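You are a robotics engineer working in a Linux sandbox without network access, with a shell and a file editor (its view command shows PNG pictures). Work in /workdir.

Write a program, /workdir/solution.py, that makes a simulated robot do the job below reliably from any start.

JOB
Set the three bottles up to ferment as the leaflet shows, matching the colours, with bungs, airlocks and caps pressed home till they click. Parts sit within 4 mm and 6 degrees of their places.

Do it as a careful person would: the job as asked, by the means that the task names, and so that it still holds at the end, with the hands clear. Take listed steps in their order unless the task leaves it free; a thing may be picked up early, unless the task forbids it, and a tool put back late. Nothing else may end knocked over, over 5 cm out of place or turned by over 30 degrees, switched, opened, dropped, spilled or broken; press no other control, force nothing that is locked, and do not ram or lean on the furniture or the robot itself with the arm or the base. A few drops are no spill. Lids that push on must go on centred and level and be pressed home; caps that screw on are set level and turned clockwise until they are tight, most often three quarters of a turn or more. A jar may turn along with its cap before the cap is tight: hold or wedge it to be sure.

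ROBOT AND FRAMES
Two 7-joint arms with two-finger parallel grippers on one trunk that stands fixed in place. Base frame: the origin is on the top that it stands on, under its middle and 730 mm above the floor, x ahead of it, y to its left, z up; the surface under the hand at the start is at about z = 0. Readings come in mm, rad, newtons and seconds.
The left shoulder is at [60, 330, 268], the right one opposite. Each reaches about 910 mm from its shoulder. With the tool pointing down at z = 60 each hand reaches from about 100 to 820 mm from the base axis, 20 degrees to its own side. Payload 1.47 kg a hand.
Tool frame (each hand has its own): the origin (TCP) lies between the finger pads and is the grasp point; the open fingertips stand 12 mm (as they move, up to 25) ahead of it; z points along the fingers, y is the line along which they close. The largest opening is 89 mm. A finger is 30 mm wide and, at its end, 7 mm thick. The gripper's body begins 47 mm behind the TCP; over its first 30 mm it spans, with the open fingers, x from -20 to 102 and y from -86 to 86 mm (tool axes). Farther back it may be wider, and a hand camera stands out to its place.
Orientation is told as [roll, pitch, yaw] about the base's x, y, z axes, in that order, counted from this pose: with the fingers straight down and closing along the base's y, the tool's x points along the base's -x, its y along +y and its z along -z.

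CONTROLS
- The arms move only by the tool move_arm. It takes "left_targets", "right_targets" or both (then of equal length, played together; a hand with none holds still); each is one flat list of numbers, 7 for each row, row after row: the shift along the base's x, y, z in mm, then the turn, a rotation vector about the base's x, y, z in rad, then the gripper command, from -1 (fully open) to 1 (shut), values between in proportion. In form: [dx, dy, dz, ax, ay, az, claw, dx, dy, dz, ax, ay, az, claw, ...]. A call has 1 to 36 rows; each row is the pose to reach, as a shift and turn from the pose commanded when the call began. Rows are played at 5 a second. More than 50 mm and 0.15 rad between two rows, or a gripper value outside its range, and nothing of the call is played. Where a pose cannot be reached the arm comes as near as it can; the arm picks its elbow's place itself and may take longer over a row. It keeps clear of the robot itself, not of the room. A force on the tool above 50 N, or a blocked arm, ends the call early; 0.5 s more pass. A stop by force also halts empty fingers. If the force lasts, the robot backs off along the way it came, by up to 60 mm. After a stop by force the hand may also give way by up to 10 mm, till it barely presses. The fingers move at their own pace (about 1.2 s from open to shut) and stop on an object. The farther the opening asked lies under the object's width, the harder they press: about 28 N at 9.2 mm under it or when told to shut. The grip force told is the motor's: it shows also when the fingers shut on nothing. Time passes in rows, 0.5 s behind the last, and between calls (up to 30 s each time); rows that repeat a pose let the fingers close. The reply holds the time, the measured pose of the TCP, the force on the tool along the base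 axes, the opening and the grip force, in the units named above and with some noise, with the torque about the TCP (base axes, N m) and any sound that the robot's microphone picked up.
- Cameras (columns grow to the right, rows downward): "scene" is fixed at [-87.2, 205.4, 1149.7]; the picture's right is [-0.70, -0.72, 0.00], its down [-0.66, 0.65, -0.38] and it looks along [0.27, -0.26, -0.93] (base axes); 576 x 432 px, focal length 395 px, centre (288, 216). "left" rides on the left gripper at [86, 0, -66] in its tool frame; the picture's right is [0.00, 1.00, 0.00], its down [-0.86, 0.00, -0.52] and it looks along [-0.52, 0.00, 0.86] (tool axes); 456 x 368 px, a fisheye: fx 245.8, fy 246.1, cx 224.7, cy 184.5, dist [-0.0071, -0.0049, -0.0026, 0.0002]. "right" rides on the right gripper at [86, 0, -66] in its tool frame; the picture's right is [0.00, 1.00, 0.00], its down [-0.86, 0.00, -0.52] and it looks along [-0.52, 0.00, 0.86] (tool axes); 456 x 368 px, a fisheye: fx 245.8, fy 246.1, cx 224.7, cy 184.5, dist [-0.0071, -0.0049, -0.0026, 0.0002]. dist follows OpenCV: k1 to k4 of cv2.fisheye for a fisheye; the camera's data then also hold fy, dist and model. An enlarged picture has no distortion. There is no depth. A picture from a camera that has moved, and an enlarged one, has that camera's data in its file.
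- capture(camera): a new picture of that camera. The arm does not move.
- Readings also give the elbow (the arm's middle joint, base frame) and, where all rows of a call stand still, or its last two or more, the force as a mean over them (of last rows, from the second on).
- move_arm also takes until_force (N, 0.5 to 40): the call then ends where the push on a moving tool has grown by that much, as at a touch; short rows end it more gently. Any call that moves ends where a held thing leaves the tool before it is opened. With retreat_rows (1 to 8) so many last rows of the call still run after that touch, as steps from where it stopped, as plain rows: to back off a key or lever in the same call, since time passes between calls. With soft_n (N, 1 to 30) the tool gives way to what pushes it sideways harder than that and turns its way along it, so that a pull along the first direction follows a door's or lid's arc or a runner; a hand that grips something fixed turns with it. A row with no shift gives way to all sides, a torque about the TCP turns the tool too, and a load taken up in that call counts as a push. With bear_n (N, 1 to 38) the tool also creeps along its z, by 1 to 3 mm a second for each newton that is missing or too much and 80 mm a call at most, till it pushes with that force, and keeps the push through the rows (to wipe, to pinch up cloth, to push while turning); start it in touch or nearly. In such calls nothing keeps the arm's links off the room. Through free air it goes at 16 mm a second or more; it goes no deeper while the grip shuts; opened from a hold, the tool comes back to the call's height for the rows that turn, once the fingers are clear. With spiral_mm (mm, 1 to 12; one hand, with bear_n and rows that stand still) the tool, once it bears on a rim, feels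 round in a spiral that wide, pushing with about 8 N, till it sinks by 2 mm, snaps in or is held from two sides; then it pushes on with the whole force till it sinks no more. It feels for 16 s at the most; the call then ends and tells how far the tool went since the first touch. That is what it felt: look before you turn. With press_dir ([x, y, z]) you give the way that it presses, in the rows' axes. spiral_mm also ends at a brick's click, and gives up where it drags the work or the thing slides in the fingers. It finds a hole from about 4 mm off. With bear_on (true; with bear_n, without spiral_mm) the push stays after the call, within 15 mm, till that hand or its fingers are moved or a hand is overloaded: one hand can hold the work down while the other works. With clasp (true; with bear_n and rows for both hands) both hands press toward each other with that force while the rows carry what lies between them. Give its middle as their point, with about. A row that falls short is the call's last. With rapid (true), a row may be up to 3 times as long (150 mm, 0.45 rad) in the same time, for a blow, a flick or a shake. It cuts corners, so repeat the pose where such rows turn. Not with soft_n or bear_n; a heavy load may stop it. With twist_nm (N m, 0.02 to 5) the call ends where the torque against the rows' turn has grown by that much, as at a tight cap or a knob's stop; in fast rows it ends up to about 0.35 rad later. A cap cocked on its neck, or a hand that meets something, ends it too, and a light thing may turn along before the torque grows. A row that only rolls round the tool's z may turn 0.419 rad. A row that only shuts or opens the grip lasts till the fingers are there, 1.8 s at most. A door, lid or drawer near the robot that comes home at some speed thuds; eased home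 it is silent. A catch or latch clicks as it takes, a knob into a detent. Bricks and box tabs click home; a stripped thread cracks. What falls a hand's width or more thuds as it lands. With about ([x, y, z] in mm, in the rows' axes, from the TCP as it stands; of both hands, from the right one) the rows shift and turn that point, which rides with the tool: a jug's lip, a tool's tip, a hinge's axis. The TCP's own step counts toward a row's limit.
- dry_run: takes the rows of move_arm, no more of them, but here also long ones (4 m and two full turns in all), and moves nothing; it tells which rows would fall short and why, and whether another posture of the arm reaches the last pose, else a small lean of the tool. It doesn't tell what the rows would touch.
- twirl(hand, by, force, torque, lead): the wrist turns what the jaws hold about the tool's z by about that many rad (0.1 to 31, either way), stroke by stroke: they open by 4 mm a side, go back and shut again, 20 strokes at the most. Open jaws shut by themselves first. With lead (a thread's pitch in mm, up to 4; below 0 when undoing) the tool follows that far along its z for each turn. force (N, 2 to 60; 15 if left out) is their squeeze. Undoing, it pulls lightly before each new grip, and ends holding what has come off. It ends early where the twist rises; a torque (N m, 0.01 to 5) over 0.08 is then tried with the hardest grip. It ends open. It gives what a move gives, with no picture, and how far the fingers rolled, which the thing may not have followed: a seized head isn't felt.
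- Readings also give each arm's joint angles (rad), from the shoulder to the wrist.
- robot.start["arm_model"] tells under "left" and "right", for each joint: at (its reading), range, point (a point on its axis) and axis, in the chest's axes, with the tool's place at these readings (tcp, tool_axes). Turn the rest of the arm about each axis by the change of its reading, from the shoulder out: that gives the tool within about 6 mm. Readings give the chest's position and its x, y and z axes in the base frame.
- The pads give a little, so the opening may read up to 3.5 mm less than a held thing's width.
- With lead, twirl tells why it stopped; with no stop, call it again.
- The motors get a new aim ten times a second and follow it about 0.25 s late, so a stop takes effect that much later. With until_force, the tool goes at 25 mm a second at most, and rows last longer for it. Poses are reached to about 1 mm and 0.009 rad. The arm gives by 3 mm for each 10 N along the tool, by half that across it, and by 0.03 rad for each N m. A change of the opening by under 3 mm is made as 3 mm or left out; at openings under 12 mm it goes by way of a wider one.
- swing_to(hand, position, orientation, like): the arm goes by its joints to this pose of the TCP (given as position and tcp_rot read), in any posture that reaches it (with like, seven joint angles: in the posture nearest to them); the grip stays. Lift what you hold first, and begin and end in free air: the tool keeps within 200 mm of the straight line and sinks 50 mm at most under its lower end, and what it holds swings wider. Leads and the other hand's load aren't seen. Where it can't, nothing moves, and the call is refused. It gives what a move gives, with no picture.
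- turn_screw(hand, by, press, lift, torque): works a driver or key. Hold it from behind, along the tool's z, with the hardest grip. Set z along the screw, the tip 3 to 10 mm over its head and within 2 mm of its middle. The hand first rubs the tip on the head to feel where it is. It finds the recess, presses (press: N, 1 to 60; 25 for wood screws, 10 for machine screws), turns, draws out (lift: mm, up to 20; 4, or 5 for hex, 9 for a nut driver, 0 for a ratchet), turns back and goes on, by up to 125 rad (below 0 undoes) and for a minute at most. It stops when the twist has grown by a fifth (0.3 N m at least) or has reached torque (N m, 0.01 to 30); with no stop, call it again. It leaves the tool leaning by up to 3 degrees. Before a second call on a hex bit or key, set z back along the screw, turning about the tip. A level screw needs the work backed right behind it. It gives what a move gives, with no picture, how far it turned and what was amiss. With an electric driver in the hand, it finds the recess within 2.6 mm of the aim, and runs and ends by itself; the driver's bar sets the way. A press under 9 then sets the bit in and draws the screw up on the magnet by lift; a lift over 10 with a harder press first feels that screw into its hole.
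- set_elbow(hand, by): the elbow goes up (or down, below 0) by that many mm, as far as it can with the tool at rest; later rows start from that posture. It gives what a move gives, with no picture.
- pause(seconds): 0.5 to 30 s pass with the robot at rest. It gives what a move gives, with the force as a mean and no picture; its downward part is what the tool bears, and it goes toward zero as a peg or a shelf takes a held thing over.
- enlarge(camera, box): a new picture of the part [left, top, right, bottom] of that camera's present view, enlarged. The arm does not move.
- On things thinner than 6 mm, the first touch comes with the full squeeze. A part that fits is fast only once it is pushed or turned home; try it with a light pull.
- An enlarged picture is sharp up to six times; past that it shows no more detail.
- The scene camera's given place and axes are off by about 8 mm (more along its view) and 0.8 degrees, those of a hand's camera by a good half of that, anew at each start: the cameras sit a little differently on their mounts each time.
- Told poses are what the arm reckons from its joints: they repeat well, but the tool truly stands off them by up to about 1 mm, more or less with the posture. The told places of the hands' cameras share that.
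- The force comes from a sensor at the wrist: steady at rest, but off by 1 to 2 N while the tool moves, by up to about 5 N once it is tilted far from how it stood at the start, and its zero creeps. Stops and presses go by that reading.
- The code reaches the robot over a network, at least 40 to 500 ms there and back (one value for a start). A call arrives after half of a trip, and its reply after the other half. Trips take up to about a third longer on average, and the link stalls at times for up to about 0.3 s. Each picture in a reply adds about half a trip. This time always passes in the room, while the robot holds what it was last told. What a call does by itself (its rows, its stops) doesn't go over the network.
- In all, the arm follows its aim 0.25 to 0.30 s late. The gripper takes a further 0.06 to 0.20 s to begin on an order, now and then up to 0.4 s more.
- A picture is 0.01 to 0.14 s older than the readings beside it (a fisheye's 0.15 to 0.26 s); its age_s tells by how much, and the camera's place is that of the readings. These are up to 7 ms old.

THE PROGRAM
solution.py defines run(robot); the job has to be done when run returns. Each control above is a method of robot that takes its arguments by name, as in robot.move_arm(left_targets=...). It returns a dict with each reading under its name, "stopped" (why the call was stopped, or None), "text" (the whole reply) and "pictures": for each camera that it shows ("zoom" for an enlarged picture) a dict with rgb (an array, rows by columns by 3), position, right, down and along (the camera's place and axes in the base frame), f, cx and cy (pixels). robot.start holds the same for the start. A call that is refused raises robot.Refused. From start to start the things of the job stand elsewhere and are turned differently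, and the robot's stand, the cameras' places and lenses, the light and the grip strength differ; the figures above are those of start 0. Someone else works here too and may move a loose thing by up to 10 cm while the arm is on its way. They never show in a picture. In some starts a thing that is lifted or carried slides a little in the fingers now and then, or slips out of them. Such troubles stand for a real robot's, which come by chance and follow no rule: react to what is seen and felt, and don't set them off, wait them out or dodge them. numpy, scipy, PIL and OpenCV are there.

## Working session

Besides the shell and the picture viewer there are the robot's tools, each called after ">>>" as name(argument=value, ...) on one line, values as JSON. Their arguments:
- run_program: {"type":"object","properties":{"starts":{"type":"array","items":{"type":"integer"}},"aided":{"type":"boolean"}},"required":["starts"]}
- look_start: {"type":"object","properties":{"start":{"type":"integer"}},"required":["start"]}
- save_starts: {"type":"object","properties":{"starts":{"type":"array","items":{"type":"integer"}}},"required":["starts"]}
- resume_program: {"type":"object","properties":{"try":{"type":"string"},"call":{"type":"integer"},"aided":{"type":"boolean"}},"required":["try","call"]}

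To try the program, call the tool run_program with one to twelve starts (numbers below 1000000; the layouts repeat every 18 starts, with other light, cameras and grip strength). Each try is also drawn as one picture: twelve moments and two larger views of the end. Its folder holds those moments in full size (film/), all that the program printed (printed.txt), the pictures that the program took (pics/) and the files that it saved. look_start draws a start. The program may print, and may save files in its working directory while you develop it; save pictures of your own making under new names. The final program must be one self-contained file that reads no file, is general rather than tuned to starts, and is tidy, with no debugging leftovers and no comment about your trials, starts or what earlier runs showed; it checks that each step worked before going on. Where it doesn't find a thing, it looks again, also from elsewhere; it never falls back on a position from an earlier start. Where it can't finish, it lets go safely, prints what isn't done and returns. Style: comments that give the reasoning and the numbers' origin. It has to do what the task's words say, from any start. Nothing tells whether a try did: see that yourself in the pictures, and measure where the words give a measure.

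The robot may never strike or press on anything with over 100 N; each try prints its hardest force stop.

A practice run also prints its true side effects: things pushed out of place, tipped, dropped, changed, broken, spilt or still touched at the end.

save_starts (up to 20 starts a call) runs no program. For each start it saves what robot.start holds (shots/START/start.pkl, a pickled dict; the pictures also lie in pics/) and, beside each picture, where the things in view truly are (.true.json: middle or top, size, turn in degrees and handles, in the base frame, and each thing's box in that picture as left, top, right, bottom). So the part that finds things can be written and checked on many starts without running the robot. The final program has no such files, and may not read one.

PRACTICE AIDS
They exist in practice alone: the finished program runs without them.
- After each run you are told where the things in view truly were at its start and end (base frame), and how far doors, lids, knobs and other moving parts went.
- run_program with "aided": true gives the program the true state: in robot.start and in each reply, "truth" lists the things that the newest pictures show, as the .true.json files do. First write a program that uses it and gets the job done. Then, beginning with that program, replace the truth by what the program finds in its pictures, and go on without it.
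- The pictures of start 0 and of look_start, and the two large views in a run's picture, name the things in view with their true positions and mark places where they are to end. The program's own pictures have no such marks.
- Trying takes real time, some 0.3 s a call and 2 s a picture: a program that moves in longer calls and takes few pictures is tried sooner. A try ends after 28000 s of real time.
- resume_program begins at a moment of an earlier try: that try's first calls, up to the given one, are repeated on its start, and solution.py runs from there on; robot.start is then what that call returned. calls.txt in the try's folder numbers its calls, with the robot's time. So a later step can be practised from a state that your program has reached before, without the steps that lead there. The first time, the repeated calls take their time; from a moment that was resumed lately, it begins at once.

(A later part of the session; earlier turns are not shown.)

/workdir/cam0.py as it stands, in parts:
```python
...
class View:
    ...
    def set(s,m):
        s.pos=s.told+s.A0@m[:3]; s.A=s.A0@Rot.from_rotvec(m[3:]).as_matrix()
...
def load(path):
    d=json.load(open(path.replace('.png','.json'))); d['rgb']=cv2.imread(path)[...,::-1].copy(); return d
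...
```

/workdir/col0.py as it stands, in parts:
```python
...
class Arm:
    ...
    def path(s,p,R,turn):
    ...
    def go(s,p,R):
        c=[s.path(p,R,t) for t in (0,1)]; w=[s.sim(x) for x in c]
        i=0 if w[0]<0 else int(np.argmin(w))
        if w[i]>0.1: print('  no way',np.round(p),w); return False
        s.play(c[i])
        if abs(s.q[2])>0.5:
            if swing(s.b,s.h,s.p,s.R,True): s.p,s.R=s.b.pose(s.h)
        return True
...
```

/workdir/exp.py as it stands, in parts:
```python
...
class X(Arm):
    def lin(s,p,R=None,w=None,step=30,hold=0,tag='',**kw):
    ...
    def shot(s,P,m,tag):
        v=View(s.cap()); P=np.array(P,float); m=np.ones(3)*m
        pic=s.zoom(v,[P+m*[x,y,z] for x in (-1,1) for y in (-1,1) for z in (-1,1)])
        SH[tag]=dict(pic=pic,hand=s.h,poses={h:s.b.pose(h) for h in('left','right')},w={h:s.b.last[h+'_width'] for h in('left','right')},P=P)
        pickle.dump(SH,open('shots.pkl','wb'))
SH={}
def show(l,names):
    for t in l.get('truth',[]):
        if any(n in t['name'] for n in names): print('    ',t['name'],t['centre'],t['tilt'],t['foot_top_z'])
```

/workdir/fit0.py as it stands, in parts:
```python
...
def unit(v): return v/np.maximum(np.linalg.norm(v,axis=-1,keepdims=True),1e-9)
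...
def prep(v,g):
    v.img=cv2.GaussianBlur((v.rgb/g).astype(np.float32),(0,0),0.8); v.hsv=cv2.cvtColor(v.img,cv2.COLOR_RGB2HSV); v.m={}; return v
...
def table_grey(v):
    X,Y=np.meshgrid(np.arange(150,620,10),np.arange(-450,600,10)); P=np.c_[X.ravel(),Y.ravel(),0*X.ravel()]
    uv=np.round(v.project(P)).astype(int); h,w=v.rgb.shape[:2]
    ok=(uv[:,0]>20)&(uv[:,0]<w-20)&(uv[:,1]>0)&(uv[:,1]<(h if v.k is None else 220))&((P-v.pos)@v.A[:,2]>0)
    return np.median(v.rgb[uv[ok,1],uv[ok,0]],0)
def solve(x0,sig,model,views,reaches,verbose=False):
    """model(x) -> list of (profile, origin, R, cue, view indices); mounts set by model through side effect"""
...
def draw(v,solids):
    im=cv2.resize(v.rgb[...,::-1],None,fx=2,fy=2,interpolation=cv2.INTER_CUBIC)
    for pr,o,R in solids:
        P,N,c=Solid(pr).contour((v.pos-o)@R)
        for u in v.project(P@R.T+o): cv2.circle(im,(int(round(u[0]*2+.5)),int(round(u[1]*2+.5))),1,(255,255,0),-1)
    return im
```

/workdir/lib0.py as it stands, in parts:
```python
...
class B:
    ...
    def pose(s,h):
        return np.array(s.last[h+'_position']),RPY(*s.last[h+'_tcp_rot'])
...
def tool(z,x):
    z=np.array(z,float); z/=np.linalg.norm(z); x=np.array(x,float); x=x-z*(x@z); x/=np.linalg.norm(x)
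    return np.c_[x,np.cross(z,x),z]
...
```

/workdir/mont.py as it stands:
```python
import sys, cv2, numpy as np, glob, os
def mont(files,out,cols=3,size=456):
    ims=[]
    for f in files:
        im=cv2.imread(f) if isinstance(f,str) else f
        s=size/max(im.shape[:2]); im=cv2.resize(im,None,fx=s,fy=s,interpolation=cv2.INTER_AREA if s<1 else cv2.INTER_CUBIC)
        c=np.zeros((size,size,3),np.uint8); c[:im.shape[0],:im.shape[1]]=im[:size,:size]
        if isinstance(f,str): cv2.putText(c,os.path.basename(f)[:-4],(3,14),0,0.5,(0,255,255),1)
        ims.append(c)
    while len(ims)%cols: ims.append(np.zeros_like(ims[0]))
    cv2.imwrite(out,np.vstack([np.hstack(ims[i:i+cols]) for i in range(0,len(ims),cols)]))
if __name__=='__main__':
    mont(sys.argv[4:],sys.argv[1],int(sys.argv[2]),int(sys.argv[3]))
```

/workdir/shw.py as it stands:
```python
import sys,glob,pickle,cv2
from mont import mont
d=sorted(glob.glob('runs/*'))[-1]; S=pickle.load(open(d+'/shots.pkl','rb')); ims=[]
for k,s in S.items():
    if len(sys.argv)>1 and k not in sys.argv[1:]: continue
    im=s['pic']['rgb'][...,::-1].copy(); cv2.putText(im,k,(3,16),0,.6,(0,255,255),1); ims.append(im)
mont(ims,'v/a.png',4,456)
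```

>>> resume_program(try="runs/010_start0", call=33, aided=true)

```text
start 0: the program ran to its end; ended at 68 s after 14 calls; force stops 0; side effects: none; picture: runs/011_start0/film.png
truly, at the start (base frame, mm): plum wine bottle middle [511.0, 117.0, 75.0], turned 16.0 degrees; airlock float middle [276.0, -287.0, 24.0], turned 114.0 degrees; cider bottle middle [562.0, 345.0, 75.0], turned 63.0 degrees; airlock float middle [132.0, 186.0, 24.0], turned -118.0 degrees; gooseberry wine bottle middle [220.0, 167.0, 75.0], turned -90.0 degrees; airlock float middle [429.0, -25.0, 24.0], turned 80.0 degrees; thermometer middle [362.0, -478.0, 84.0], turned -88.0 degrees; purple bung middle [294.0, 287.0, 15.0], turned -39.0 degrees; airlock middle [245.0, -476.0, 16.0], turned -13.0 degrees; dust cap middle [186.0, -169.0, 8.0], turned 47.0 degrees; yellow bung middle [201.0, 75.0, 15.0], turned 17.0 degrees; airlock middle [302.0, -110.0, 34.0], turned 88.0 degrees; dust cap middle [69.0, -62.0, 8.0], turned 95.0 degrees; green bung middle [467.0, 31.0, 15.0], turned -120.0 degrees; airlock middle [381.0, -204.0, 34.0], turned -78.0 degrees; dust cap middle [85.0, -237.0, 8.0], turned -38.0 degrees
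truly, at the end (base frame, mm): plum wine bottle middle [341.0, 55.0, 93.0], turned 15.0 degrees; airlock float middle [276.0, -287.0, 24.0], turned 114.0 degrees; cider bottle middle [562.0, 345.0, 75.0], turned 63.0 degrees; airlock float middle [132.0, 186.0, 24.0], turned -118.0 degrees; gooseberry wine bottle middle [220.0, 167.0, 75.0], turned -90.0 degrees; airlock float middle [429.0, -25.0, 24.0], turned 80.0 degrees; thermometer middle [362.0, -478.0, 84.0], turned -88.0 degrees; purple bung middle [341.0, 55.0, 169.0], turned -13.0 degrees; airlock middle [245.0, -476.0, 16.0], turned -13.0 degrees; dust cap middle [186.0, -169.0, 8.0], turned 47.0 degrees; yellow bung middle [201.0, 75.0, 15.0], turned 17.0 degrees; airlock middle [302.0, -110.0, 34.0], turned 88.0 degrees; dust cap middle [69.0, -62.0, 8.0], turned 95.0 degrees; green bung middle [467.0, 31.0, 15.0], turned -120.0 degrees; airlock middle [381.0, -204.0, 34.0], turned -78.0 degrees; dust cap middle [85.0, -237.0, 8.0], turned -38.0 degrees
bear15 t 51.0 cmd [341.2  54.9 200.3] at [342.3, 53.5, 200.3] w 37.5 g 27.9 F [-3.5, 2.7, 16.0] M [0.08, 0.17, 0.01] {}
bear25 t 53.5 cmd [342.3  53.5 200.3] at [343.3, 52.1, 197.2] w 37.5 g 28.0 F [-4.1, 2.7, 22.9] M [0.06, 0.07, 0.03] {}
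bear32 t 55.9 cmd [343.3  52.1 197.2] at [342.3, 52.1, 183.1] w 36.9 g 28.0 F [-7.3, 3.2, 24.7] M [-0.01, 0.42, 0.04] {'heard': 'snap'}
bear38 t 58.4 cmd [342.3  52.1 183.1] at [342.2, 50.7, 168.8] w 36.9 g 27.7 F [-13.4, 5.9, 38.9] M [0.28, 0.62, 0.16] {}
t: 58.4
left_position: [342.2, 50.7, 168.8]
left_tcp_rot: [0.0, 0.005, 1.572]
left_wrist_force: [-13.4, 5.9, 38.9]
left_mean force: [-10.51, 4.13, 31.59]
left_ft_torque: [0.28, 0.62, 0.16]
left_width: 36.9
left_grasp_force: 27.7
left_joint angles: [0.375, -0.182, 0.393, 2.403, 0.094, 0.906, -0.866]

 t 60.9 cmd [342.2  50.7 168.8] at [341.8, 51.0, 168.7] w 59.7 g 0.0 F [-0.2, 0.1, 0.0] M [-0.01, -0.04, 0.0] {}
 t 62.3 cmd [340.8  54.8 280. ] at [339.4, 59.4, 260.0] w 59.7 g 0.0 F [-0.1, 0.2, -0.2] M [-0.01, -0.01, 0.0] {}
     plum wine bottle [341.0, 55.0, 93.0] 0 [18.0, 168.0]
     purple bung [341.0, 55.0, 169.0] 0 [154.0, 184.0]
  short left [400. 300. 330.] [399.4 303.4 310.1] None
     airlock float [276.0, -287.0, 24.0] 0 [0.0, 47.0]
     airlock float [132.0, 186.0, 24.0] 0 [0.0, 47.0]
     airlock float [429.0, -25.0, 24.0] 0 [0.0, 47.0]
     airlock [245.0, -476.0, 16.0] 91 [-5.0, 37.0]
     airlock [302.0, -110.0, 34.0] 90 [18.0, 50.0]
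     airlock [381.0, -204.0, 34.0] 90 [18.0, 50.0]
```

```bash
cd /workdir
cat > /tmp/prof.py <<'EOF'
import sys; sys.path.insert(0,'/workdir')
from fit0 import *
from mont import mont
np.set_printoptions(suppress=True,precision=2,linewidth=200)
ims=[]; MM={}
for run in ('runs/009_start0','runs/009_start10'):
  D=pickle.load(open(run+'/data.pkl','rb')); M={}; G={}
  for h in ('left','right'):
    G[h]=g=np.median([table_grey(View(d['pic'])) for d in D['survey'] if d['hand']==h],0)
    V=[prep(View(d['pic']),g) for d in D['cal'] if d['hand']==h and d['kind']=='zoom'][:8]
    def model(x):
        for v in V: v.set(x[:6])
        R=Rot.from_rotvec([0,0,x[9]]).as_matrix(); o=x[6:9]
        return [([(32.1,0),(37.9,0),(37.9,25),(35,25),(32.1,22)],o+R@[0,k*105,0],R,c,range(len(V))) for k,c in ((1,'purple'),(0,'yellow'),(-1,'green'))]
    x,obs,r=solve(np.r_[np.zeros(6),D['tray'][:2],18,0],np.r_[[8]*3,[.016]*3,10,10,.1,.02],model,V,[10,7,4,3,2,1,1]); M[h]=x[:6]
    print(run,h,x[:3],np.degrees(x[3:6]),x[6:9],np.degrees(x[9]),np.median(abs(r)))
  MM[run]=(M,G); groups={}
  for d in D['obj']:
    if d['kind']=='zoom': groups.setdefault(tuple(d['truth']['centre']),[]).append(d)
  for c,ds in groups.items():
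    t=ds[0]['truth']; n=t['name']; V=[prep(View(d['pic'],M[d['hand']]),G[d['hand']]) for d in ds]; vi=range(len(V))
    try:
      if n=='airlock':
        def model(x):
            R=Rot.from_euler('yz',[np.pi/2+x[4],x[3]]).as_matrix(); rs,zs,rb,zb,ro,rt=x[5:]
            return [([(0,0),(rt,0),(rs,3),(rs,zs),(rb,zs),(ro,zb),(ro,77),(0,77)],x[:3]-R[:,2]*38.5,R,'white',vi)]
        best=None
        for k in range(4):
            x0=np.r_[c,np.radians(t['yaw']+90*k),0,4.2,25,12,29,16,2.5]
            x,obs,r=solve(x0,np.r_[2,2,2,.05,.03,[.01]*6],model,V,[4,3,2]); sc=(abs(r)<.6).sum()
            if best is None or sc>best[0]: best=(sc,k,x)
        x,obs,r=solve(best[2],np.r_[2,2,2,.05,.05,[2]*6],model,V,[3,2,1.5,1,1]); print(n,c,t['yaw'],best[:2],x[:3],np.degrees(x[3:5]),x[5:],np.median(abs(r)).round(2))
      elif 'bottle' in n:
        rn={'p':19,'c':17,'g':15}[n[0]]
        def model(x): return [([(0,0),(x[2]-2,0),(x[2],2),(x[2],x[3]),(x[6],x[7]),(x[4],x[5]),(x[4],150),(0,150)],np.r_[x[:2],0],np.eye(3),'glass',vi)]
        x,obs,r=solve(np.r_[c[:2],31,100,rn,128,28,112],np.r_[2,2,1,5,1,2,2,3],model,V,[3,2,1.5,1,1]); print(n,c,x,np.median(abs(r)).round(2))
      elif n!='thermometer':
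        cue={'p':'purple','y':'yellow','g':'green','d':'red','a':'blue'}[n[0]]; rr=t['size'][0]/2; H=t['size'][2]
        def model(x): return [([(0,0),(x[2]-4.5,0),(x[2]-3.2,5),(x[2]-3.2,14),(x[2],14),(x[2],x[3]),(0,x[3])] if 'bung' in n else [(0,0),(x[2],0),(x[2],x[3]),(0,x[3])],np.r_[x[:2],0],np.eye(3),cue,vi)]
        x,obs,r=solve(np.r_[c[:2],rr,H],np.r_[2,2,1,1],model,V,[3,2,1.5,1,1]); print(n,c,x,np.median(abs(r)).round(2))
      else: continue
      if run.endswith('t0') and (n=='airlock' or 'bottle' in n): ims.append(draw(V[0],[m[:3] for m in model(x)]))
    except Exception as e: print(n,c,'fail',e)
pickle.dump(MM,open('mounts.pkl','wb'))
mont(ims,'v/a.png',3,560)
EOF
time python3 /tmp/prof.py
```

```text
runs/009_start0 left [0.36 2.42 1.07] [0.71 0.19 0.28] [340.35 -49.91  18.  ] -0.21331171774422594 0.12948134919909857
runs/009_start0 right [ 1.25 -1.14 -5.51] [-0.52 -0.07 -0.42] [339.77 -50.98  18.  ] -0.11217704229987299 0.13250793093174973
green bung (467.0, 31.0, 15.0) [467.42  31.73  14.94  29.33] 0.12
yellow bung (201.0, 75.0, 15.0) [201.09  75.23  16.96  29.05] 0.07
plum wine bottle (511.0, 117.0, 75.0) [511.95 117.33  30.78  97.44  19.11 128.    27.1  111.4 ] 0.17
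gooseberry wine bottle (220.0, 167.0, 75.0) [220.31 167.59  30.84  95.6   14.82 128.    26.81 110.89] 0.11
airlock float (132.0, 186.0, 24.0) [132.91 185.86  11.07  46.86] 0.3
purple bung (294.0, 287.0, 15.0) [293.92 287.89  18.79  30.02] 0.05
cider bottle (562.0, 345.0, 75.0) [561.79 345.19  31.05  93.92  16.57 128.    26.69 110.81] 0.07
airlock (245.0, -476.0, 16.0) -13.0 (np.int64(279), 1) [ 244.37 -476.82   15.  ] [74.35  1.4 ] [ 4.34 24.18 12.48 28.3  16.06  2.6 ] 0.05
airlock float (276.0, -287.0, 24.0) [ 275.27 -287.63   10.9    46.45] 0.13
dust cap (85.0, -237.0, 8.0) [  84.79 -237.07   19.18   14.46] 0.1
airlock (381.0, -204.0, 34.0) -78.0 (np.int64(73), 2) [ 380.03 -203.39   32.96] [103.74   0.2 ] [ 4.86 25.38 11.56 28.44 16.28  2.59] 0.57
dust cap (186.0, -169.0, 8.0) [ 185.32 -170.     19.36   14.04] 0.08
airlock (302.0, -110.0, 34.0) 88.0 (np.int64(200), 1) [ 301.99 -110.9    32.7 ] [181.9    0.17] [ 4.37 24.79 12.15 28.14 15.87  2.93] 0.14
dust cap (69.0, -62.0, 8.0) [ 68.89 -63.1   19.41  14.12] 0.11
airlock float (429.0, -25.0, 24.0) [428.85 -26.08  10.9   46.57] 0.14
runs/009_start10 left [ 3.13 -5.06 -4.33] [0.16 0.13 0.04] [390.1  199.49  18.  ] -0.21269238708047042 0.16401476150994226
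runs/009_start10 right [-1.53 -2.34  8.43] [-0.48  0.09  0.12] [392.03 198.84  18.  ] -0.18422928229023092 0.1433625712781567
dust cap (206.0, 8.0, 8.0) [206.83   7.65  19.28  14.23] 0.12
airlock (300.0, 58.0, 16.0) 145.0 (np.int64(204), 3) [300.7   57.43  14.96] [416.15   1.54] [ 3.91 25.45 11.78 28.83 15.95  2.45] 0.15
airlock (237.0, 129.0, 16.0) 37.0 (np.int64(203), 1) [237.15 128.15  14.72] [124.04   1.2 ] [ 4.11 25.25 12.41 28.56 15.81  2.37] 0.14
dust cap (491.0, 136.0, 8.0) [491.22 135.51  19.28  14.43] 0.23
airlock float (266.0, 206.0, 24.0) [265.9  205.72  11.    46.81] 0.14
yellow bung (173.0, 248.0, 15.0) [173.2  248.19  17.02  28.73] 0.11
airlock float (227.0, 295.0, 24.0) [226.7  295.36  10.94  46.78] 0.2
gooseberry wine bottle (616.0, 310.0, 75.0) [616.13 310.67  30.93  95.3   14.55 128.    26.74 110.66] 0.13
plum wine bottle (484.0, 314.0, 75.0) [484.32 313.68  30.98  94.64  18.84 128.    26.73 110.93] 0.13
cider bottle (289.0, 403.0, 75.0) [288.7  401.99  30.91  94.58  16.03 128.    26.68 110.93] 0.11
purple bung (220.0, 508.0, 15.0) [219.51 507.98  18.87  29.45] 0.13
green bung (344.0, 531.0, 15.0) [343.47 531.04  14.91  29.46] 0.15
airlock (325.0, -277.0, 16.0) -137.0 (np.int64(175), 1) [ 324.66 -276.86   16.37] [-50.34   0.97] [ 4.46 25.   12.   27.99 16.06  2.91] 0.05
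dust cap (177.0, -248.0, 8.0) [ 178.19 -248.67   19.21   14.74] 0.21
airlock float (476.0, -23.0, 24.0) [477.91 -23.88  10.93  46.5 ] 0.16
real	0m4.499s
user	0m4.256s
sys	0m0.418s
```

View /workdir/v/a.png

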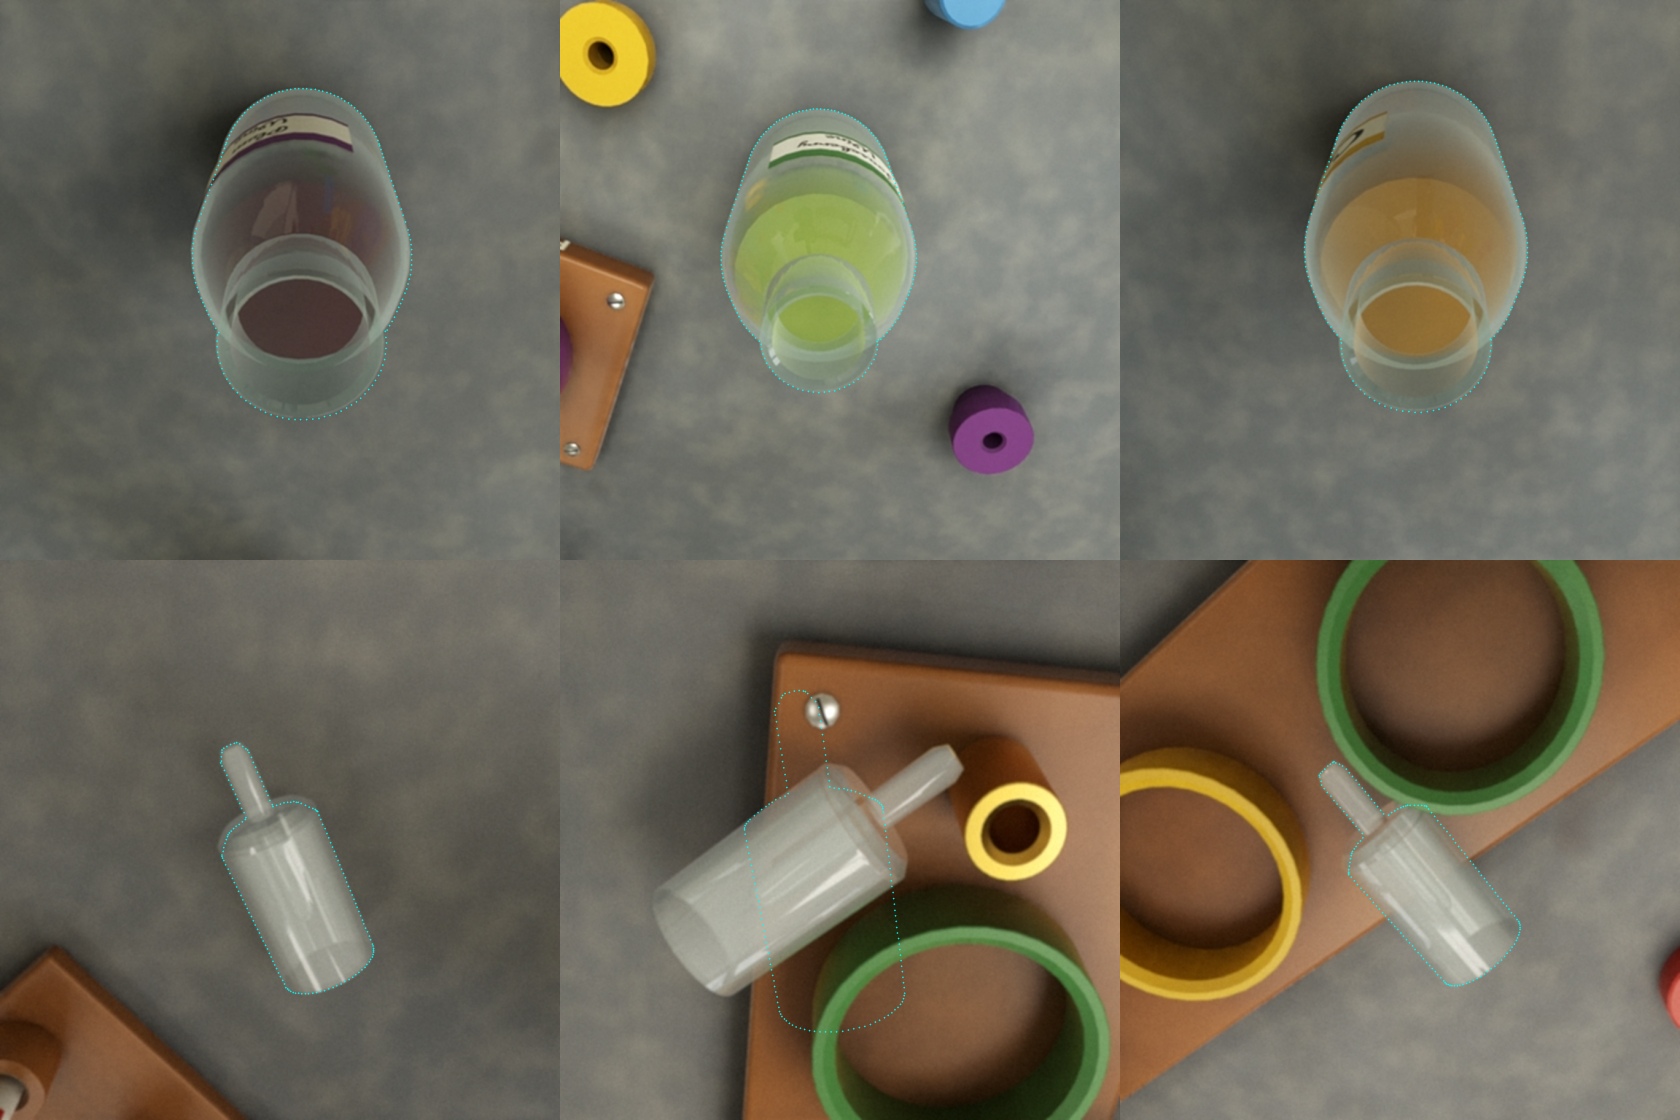

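```bash
cd /workdir
cat >> exp.py <<'EOF'
MM=pickle.load(open('/workdir/mounts.pkl','rb'))['runs/009_start0']
AL=[(0,0),(2.6,0),(4.3,3),(4.3,25),(12,25),(16,28.4),(16,77),(0,77)]
def BUNG(r): return [(0,0),(r-4.5,0),(r-3.2,5),(r-3.2,14),(r,14),(r,30),(0,30)]
def frame(a):
    a=unit(np.array(a,float)); x=unit(np.cross(a,[.3,.5,.1])); return np.c_[x,np.cross(a,x),a]
def fit(a,tag,pr,o,ax,cue,st,sr,m,mid):
    a.lin(a.p,hold=1); a.shot(np.array(o)+unit(np.array(ax,float))*mid,m,tag); v=prep(View(SH[tag]['pic'],MM[0][a.h]),MM[1][a.h]); v.pos=v.pos+[0,0,1]; F=frame(ax)
    def model(x):
        R=Rot.from_rotvec(x[3:]).as_matrix()@F; return [(pr,np.array(o)+F[:,2]*mid+x[:3]-R[:,2]*mid,R,cue,[0])]
    x,obs,r=solve(np.zeros(6),np.r_[st,[sr]*3],model,[v],[4,3,2,1,1]); _,o2,R2,_,_=model(x)[0]
    print('FIT',tag,np.round(x[:3],2).tolist(),np.degrees(x[3:]),o2,np.round(R2[:,2],3).tolist(),round(float(np.median(abs(r))),2),len(r))
    SH[tag]['over']=draw(v,[(pr,o2,R2)]); return o2,R2[:,2]
EOF
cat > solution.py <<'EOF'
import sys; sys.path.insert(0,'/workdir')
from exp import *
def run(robot):
    b=B(robot); L,R=X(b,'left'),X(b,'right'); ring=np.array([340.8,54.8,0]); Z=np.array([0,0,1.])
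    hh=unit(np.array([-.65,-.76,0])); L.go(ring+[0,0,270]-hh*160,tool(hh*.857-Z*.515,-hh*.515-Z*.857))
    a=np.array([np.cos(np.radians(74.35)),np.sin(np.radians(74.35)),0]); c=np.array([244.4,-476.8,16]); th=np.pi/4
    Rg=tool(-Z*np.cos(th)-a*np.sin(th),Z*np.sin(th)-a*np.cos(th)); pg=c+a*(61.6-38.5)+Z*14.6
    R.go([*pg[:2]+a[:2]*40,260],Rg); R.lin(pg+Z*70,w=52)
    o,ax=fit(R,'al_pre',AL,c-a*38.5,a,'white',[2,2,.5],.05,42,38)
    pg=o+ax*61.6; pg[2]=30.8
    R.lin(pg,step=10,until_force=6); R.lin(R.p,w=0,tag='grip'); p1,R1=b.pose('right'); ot,at=(o-p1)@R1,ax@R1
    R.lin(pg+Z*240,tag='lift'); h=np.array([-.3,.95,0]); h=unit(h)
    Rp=tool(-Z*np.sin(th)+h*np.cos(th),-Z*np.cos(th)-h*np.sin(th))
    R.go([330,-330,330],RPY(0,0,-1.8)); R.go([330,-200,330],RPY(0,0,1.9));R.go(ring+[0,0,184+20]-Rp@ot,Rp); p1,R1=b.pose('right')
    o,ax=fit(R,'al_hand',AL,p1+R1@ot,R1@at,'white',[2,2,2],.05,42,38); ot,at=(o-p1)@R1,ax@R1
    bo,_=fit(R,'bung',BUNG(19),ring+Z*154,Z,'purple',[2,2,.5],.001,25,22)
    Rp=Rot.align_vectors([Z],[Rp@at])[0].as_matrix()@Rp; top=bo+Z*30
    R.lin(top+Z*5-Rp@ot,Rp,hold=2); L.shot(top+Z*30,50,'al_side')
    R.lin(top-Z*28-Rp@ot,step=2,until_force=5,tag='ins'); print('tip',b.pose('right')[0]+b.pose('right')[1]@ot); L.shot(top+Z*20,40,'al_touch')
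    for i in range(3): R.lin(R.p-Z*2,hold=2,tag='push')
    R.lin(R.p+Z*5,hold=1); R.lin(R.p,w=55); R.lin(R.p-Rp[:,2]*70); L.shot(top+Z*20,40,'al_free'); show(robot.capture(camera='left'),['airlock'])
    Rd=RPY(0,0,2.0); R.go(top+Z*110,Rd); R.lin(R.p,w=14)
    R.lin(top+Z*70,step=3,until_force=4,tag='touch')
    for f in (15,25,32,38):
        l=R.lin(R.p,hold=5,bear_n=f,tag='bear%d'%f)
        if 'heard' in l: break
    R.lin(R.p+Z*70,hold=1); R.p,R.R=b.pose('right'); L.shot(top+Z*20,40,'al_home'); R.lin(R.p,w=60); R.shot(top+Z*45,25,'al_top'); show(robot.capture(camera='left'),['airlock'])
    pickle.dump(SH,open('shots.pkl','wb'))
EOF
sed -i "s/im=s\['pic'\]\['rgb'\]\[...,::-1\].copy()/im=cv2.resize(s['over'],(456,456),interpolation=cv2.INTER_AREA) if 'over' in s else s['pic']['rgb'][...,::-1].copy()/" shw.py
```

```text
(no output)
```

>>> resume_program(try="runs/011_start0", call=47, aided=true)

```text
start 0: the program ran to its end; ended at 136 s after 50 calls; force stops 0; side effects: none; picture: runs/012_start0/film.png
truly, at the start (base frame, mm): plum wine bottle middle [511.0, 117.0, 75.0], turned 16.0 degrees; airlock float middle [276.0, -287.0, 24.0], turned 114.0 degrees; cider bottle middle [562.0, 345.0, 75.0], turned 63.0 degrees; airlock float middle [132.0, 186.0, 24.0], turned -118.0 degrees; gooseberry wine bottle middle [220.0, 167.0, 75.0], turned -90.0 degrees; airlock float middle [429.0, -25.0, 24.0], turned 80.0 degrees; thermometer middle [362.0, -478.0, 84.0], turned -88.0 degrees; purple bung middle [294.0, 287.0, 15.0], turned -39.0 degrees; airlock middle [245.0, -476.0, 16.0], turned -13.0 degrees; dust cap middle [186.0, -169.0, 8.0], turned 47.0 degrees; yellow bung middle [201.0, 75.0, 15.0], turned 17.0 degrees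; airlock middle [302.0, -110.0, 34.0], turned 88.0 degrees; dust cap middle [69.0, -62.0, 8.0], turned 95.0 degrees; green bung middle [467.0, 31.0, 15.0], turned -120.0 degrees; airlock middle [381.0, -204.0, 34.0], turned -78.0 degrees; dust cap middle [85.0, -237.0, 8.0], turned -38.0 degrees
truly, at the end (base frame, mm): plum wine bottle middle [341.0, 55.0, 93.0], turned 15.0 degrees; airlock float middle [276.0, -287.0, 24.0], turned 114.0 degrees; cider bottle middle [562.0, 345.0, 75.0], turned 63.0 degrees; airlock float middle [132.0, 186.0, 24.0], turned -118.0 degrees; gooseberry wine bottle middle [220.0, 167.0, 75.0], turned -90.0 degrees; airlock float middle [429.0, -25.0, 24.0], turned 80.0 degrees; thermometer middle [362.0, -478.0, 84.0], turned -88.0 degrees; purple bung middle [341.0, 55.0, 169.0], turned -13.0 degrees; airlock middle [341.0, 55.0, 201.0], turned -56.0 degrees; dust cap middle [186.0, -169.0, 8.0], turned 47.0 degrees; yellow bung middle [201.0, 75.0, 15.0], turned 17.0 degrees; airlock middle [302.0, -110.0, 34.0], turned 88.0 degrees; dust cap middle [69.0, -62.0, 8.0], turned 95.0 degrees; green bung middle [467.0, 31.0, 15.0], turned -120.0 degrees; airlock middle [381.0, -204.0, 34.0], turned -78.0 degrees; dust cap middle [85.0, -237.0, 8.0], turned -38.0 degrees
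.6  40.2 221.4] at [345.7, 40.4, 223.4] w 32.1 g 27.5 F [0.5, -1.6, 4.2] M [-0.12, -0.02, 0.08] {}
push t 115.7 cmd [345.6  40.2 219.4] at [345.7, 40.2, 223.3] w 32.1 g 27.6 F [0.5, -1.3, 7.1] M [-0.08, -0.03, 0.06] {}
push t 116.9 cmd [345.6  40.2 217.4] at [345.9, 40.2, 223.2] w 32.1 g 27.5 F [-0.4, -2.0, 10.6] M [-0.09, 0.03, 0.08] {}
 t 118.0 cmd [345.6  40.2 222.4] at [345.4, 40.2, 223.4] w 32.1 g 28.1 F [1.6, 0.1, 3.0] M [-0.06, -0.12, 0.03] {}
 t 119.2 cmd [345.6  40.2 222.4] at [344.5, 41.0, 222.3] w 54.9 g 0.0 F [0.3, 0.2, 0.4] M [-0.09, -0.02, 0.07] {}
 t 120.5 cmd [361.1  -7.7 271. ] at [359.4, -7.8, 270.5] w 54.9 g 0.1 F [-0.2, 0.3, 0.0] M [-0.06, -0.04, 0.03] {}
     airlock float [276.0, -287.0, 24.0] 0 [0.0, 47.0]
     airlock float [132.0, 186.0, 24.0] 0 [0.0, 47.0]
     airlock float [429.0, -25.0, 24.0] 0 [0.0, 47.0]
     airlock [341.0, 55.0, 202.0] 0 [163.0, 240.0]
     airlock [302.0, -110.0, 34.0] 90 [18.0, 50.0]
     airlock [381.0, -204.0, 34.0] 90 [18.0, 50.0]
 t 124.2 cmd [340.2  55.1 293.9] at [339.5, 55.4, 294.0] w 13.5 g 0.0 F [0.2, 0.1, 0.3] M [-0.05, 0.02, 0.0] {}
touch t 127.3 cmd [340.2  55.1 253.9] at [339.8, 55.5, 265.5] w 13.5 g 0.4 F [0.2, 0.0, 1.2] M [-0.02, 0.03, -0.02] {'stopped': "stopped in row 13 (right hand): the force on the tool changed by as much as was asked; the commanded pose now lies on the row's line, as far along as the tool got", 'stopped in row 13 (right hand)': "the force on the tool changed by as much as was asked; the commanded pose now lies on the row's line, as far along as the tool got"}
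bear15 t 129.2 cmd [339.8  55.5 265.5] at [340.6, 56.5, 265.2] w 13.5 g 0.2 F [-1.5, -2.7, 16.0] M [-0.19, 0.13, -0.01] {}
bear25 t 131.0 cmd [340.6  56.5 265.2] at [340.9, 57.7, 265.1] w 14.1 g 1.0 F [-2.3, -4.0, 26.2] M [-0.34, 0.17, -0.01] {}
bear32 t 132.9 cmd [340.9  57.7 265.1] at [341.6, 58.1, 264.4] w 14.7 g 2.4 F [-3.4, -4.0, 31.9] M [-0.4, 0.21, -0.01] {'heard': 'snap'}
 t 134.3 cmd [341.6  58.1 334.4] at [339.0, 55.1, 313.3] w 13.5 g 0.0 F [0.0, -0.2, 0.2] M [0.01, 0.0, 0.0] {}
 t 136.1 cmd [339.   55.1 313.3] at [339.1, 55.1, 313.2] w 60.0 g 0.0 F [-0.1, 0.0, 0.3] M [-0.02, -0.01, -0.01] {}
     airlock float [276.0, -287.0, 24.0] 0 [0.0, 47.0]
     airlock float [132.0, 186.0, 24.0] 0 [0.0, 47.0]
     airlock float [429.0, -25.0, 24.0] 0 [0.0, 47.0]
     airlock [341.0, 55.0, 201.0] 0 [162.0, 239.0]
     airlock [302.0, -110.0, 34.0] 90 [18.0, 50.0]
     airlock [381.0, -204.0, 34.0] 90 [18.0, 50.0]
```

```bash
cd /workdir && ls -la && wc -l *.py
```

```text
total 84
drwxr-xr-x  9 agent agent 4096 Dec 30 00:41 .
drwxr-xr-x 22 root  root  4096 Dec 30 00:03 ..
drwxr-xr-x  2 agent agent 4096 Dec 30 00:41 __pycache__
-rw-r--r--  1 agent agent 2212 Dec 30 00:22 cam0.py
-rw-r--r--  1 agent agent 3558 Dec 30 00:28 col0.py
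-rw-r--r--  1 agent agent 2579 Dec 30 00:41 exp.py
-rw-r--r--  1 agent agent 5634 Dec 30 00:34 fit0.py
-rw-r--r--  1 agent agent 2155 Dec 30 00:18 kin0.py
-rw-r--r--  1 agent agent 2550 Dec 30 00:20 lib0.py
-rw-r--r--  1 agent agent  736 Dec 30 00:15 mont.py
-rw-r--r--  1 agent agent  734 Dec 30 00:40 mounts.pkl
drwxr-xr-x  2 agent agent 4096 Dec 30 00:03 pics
drwxr-xr-x 14 agent agent 4096 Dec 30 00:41 runs
drwxr-xr-x 20 agent agent 4096 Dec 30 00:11 shots
-rw-r--r--  1 agent agent  422 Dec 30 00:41 shw.py
-rw-r--r--  1 agent agent 2099 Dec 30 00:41 solution.py
drwxr-xr-x  2 agent agent 4096 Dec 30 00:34 src
drwxr-xr-x  3 agent agent 4096 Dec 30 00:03 start0
drwxr-xr-x  2 agent agent 4096 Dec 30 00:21 v
   39 cam0.py
   63 col0.py
   36 exp.py
   90 fit0.py
   41 kin0.py
   48 lib0.py
   13 mont.py
    7 shw.py
   28 solution.py
  365 total
```

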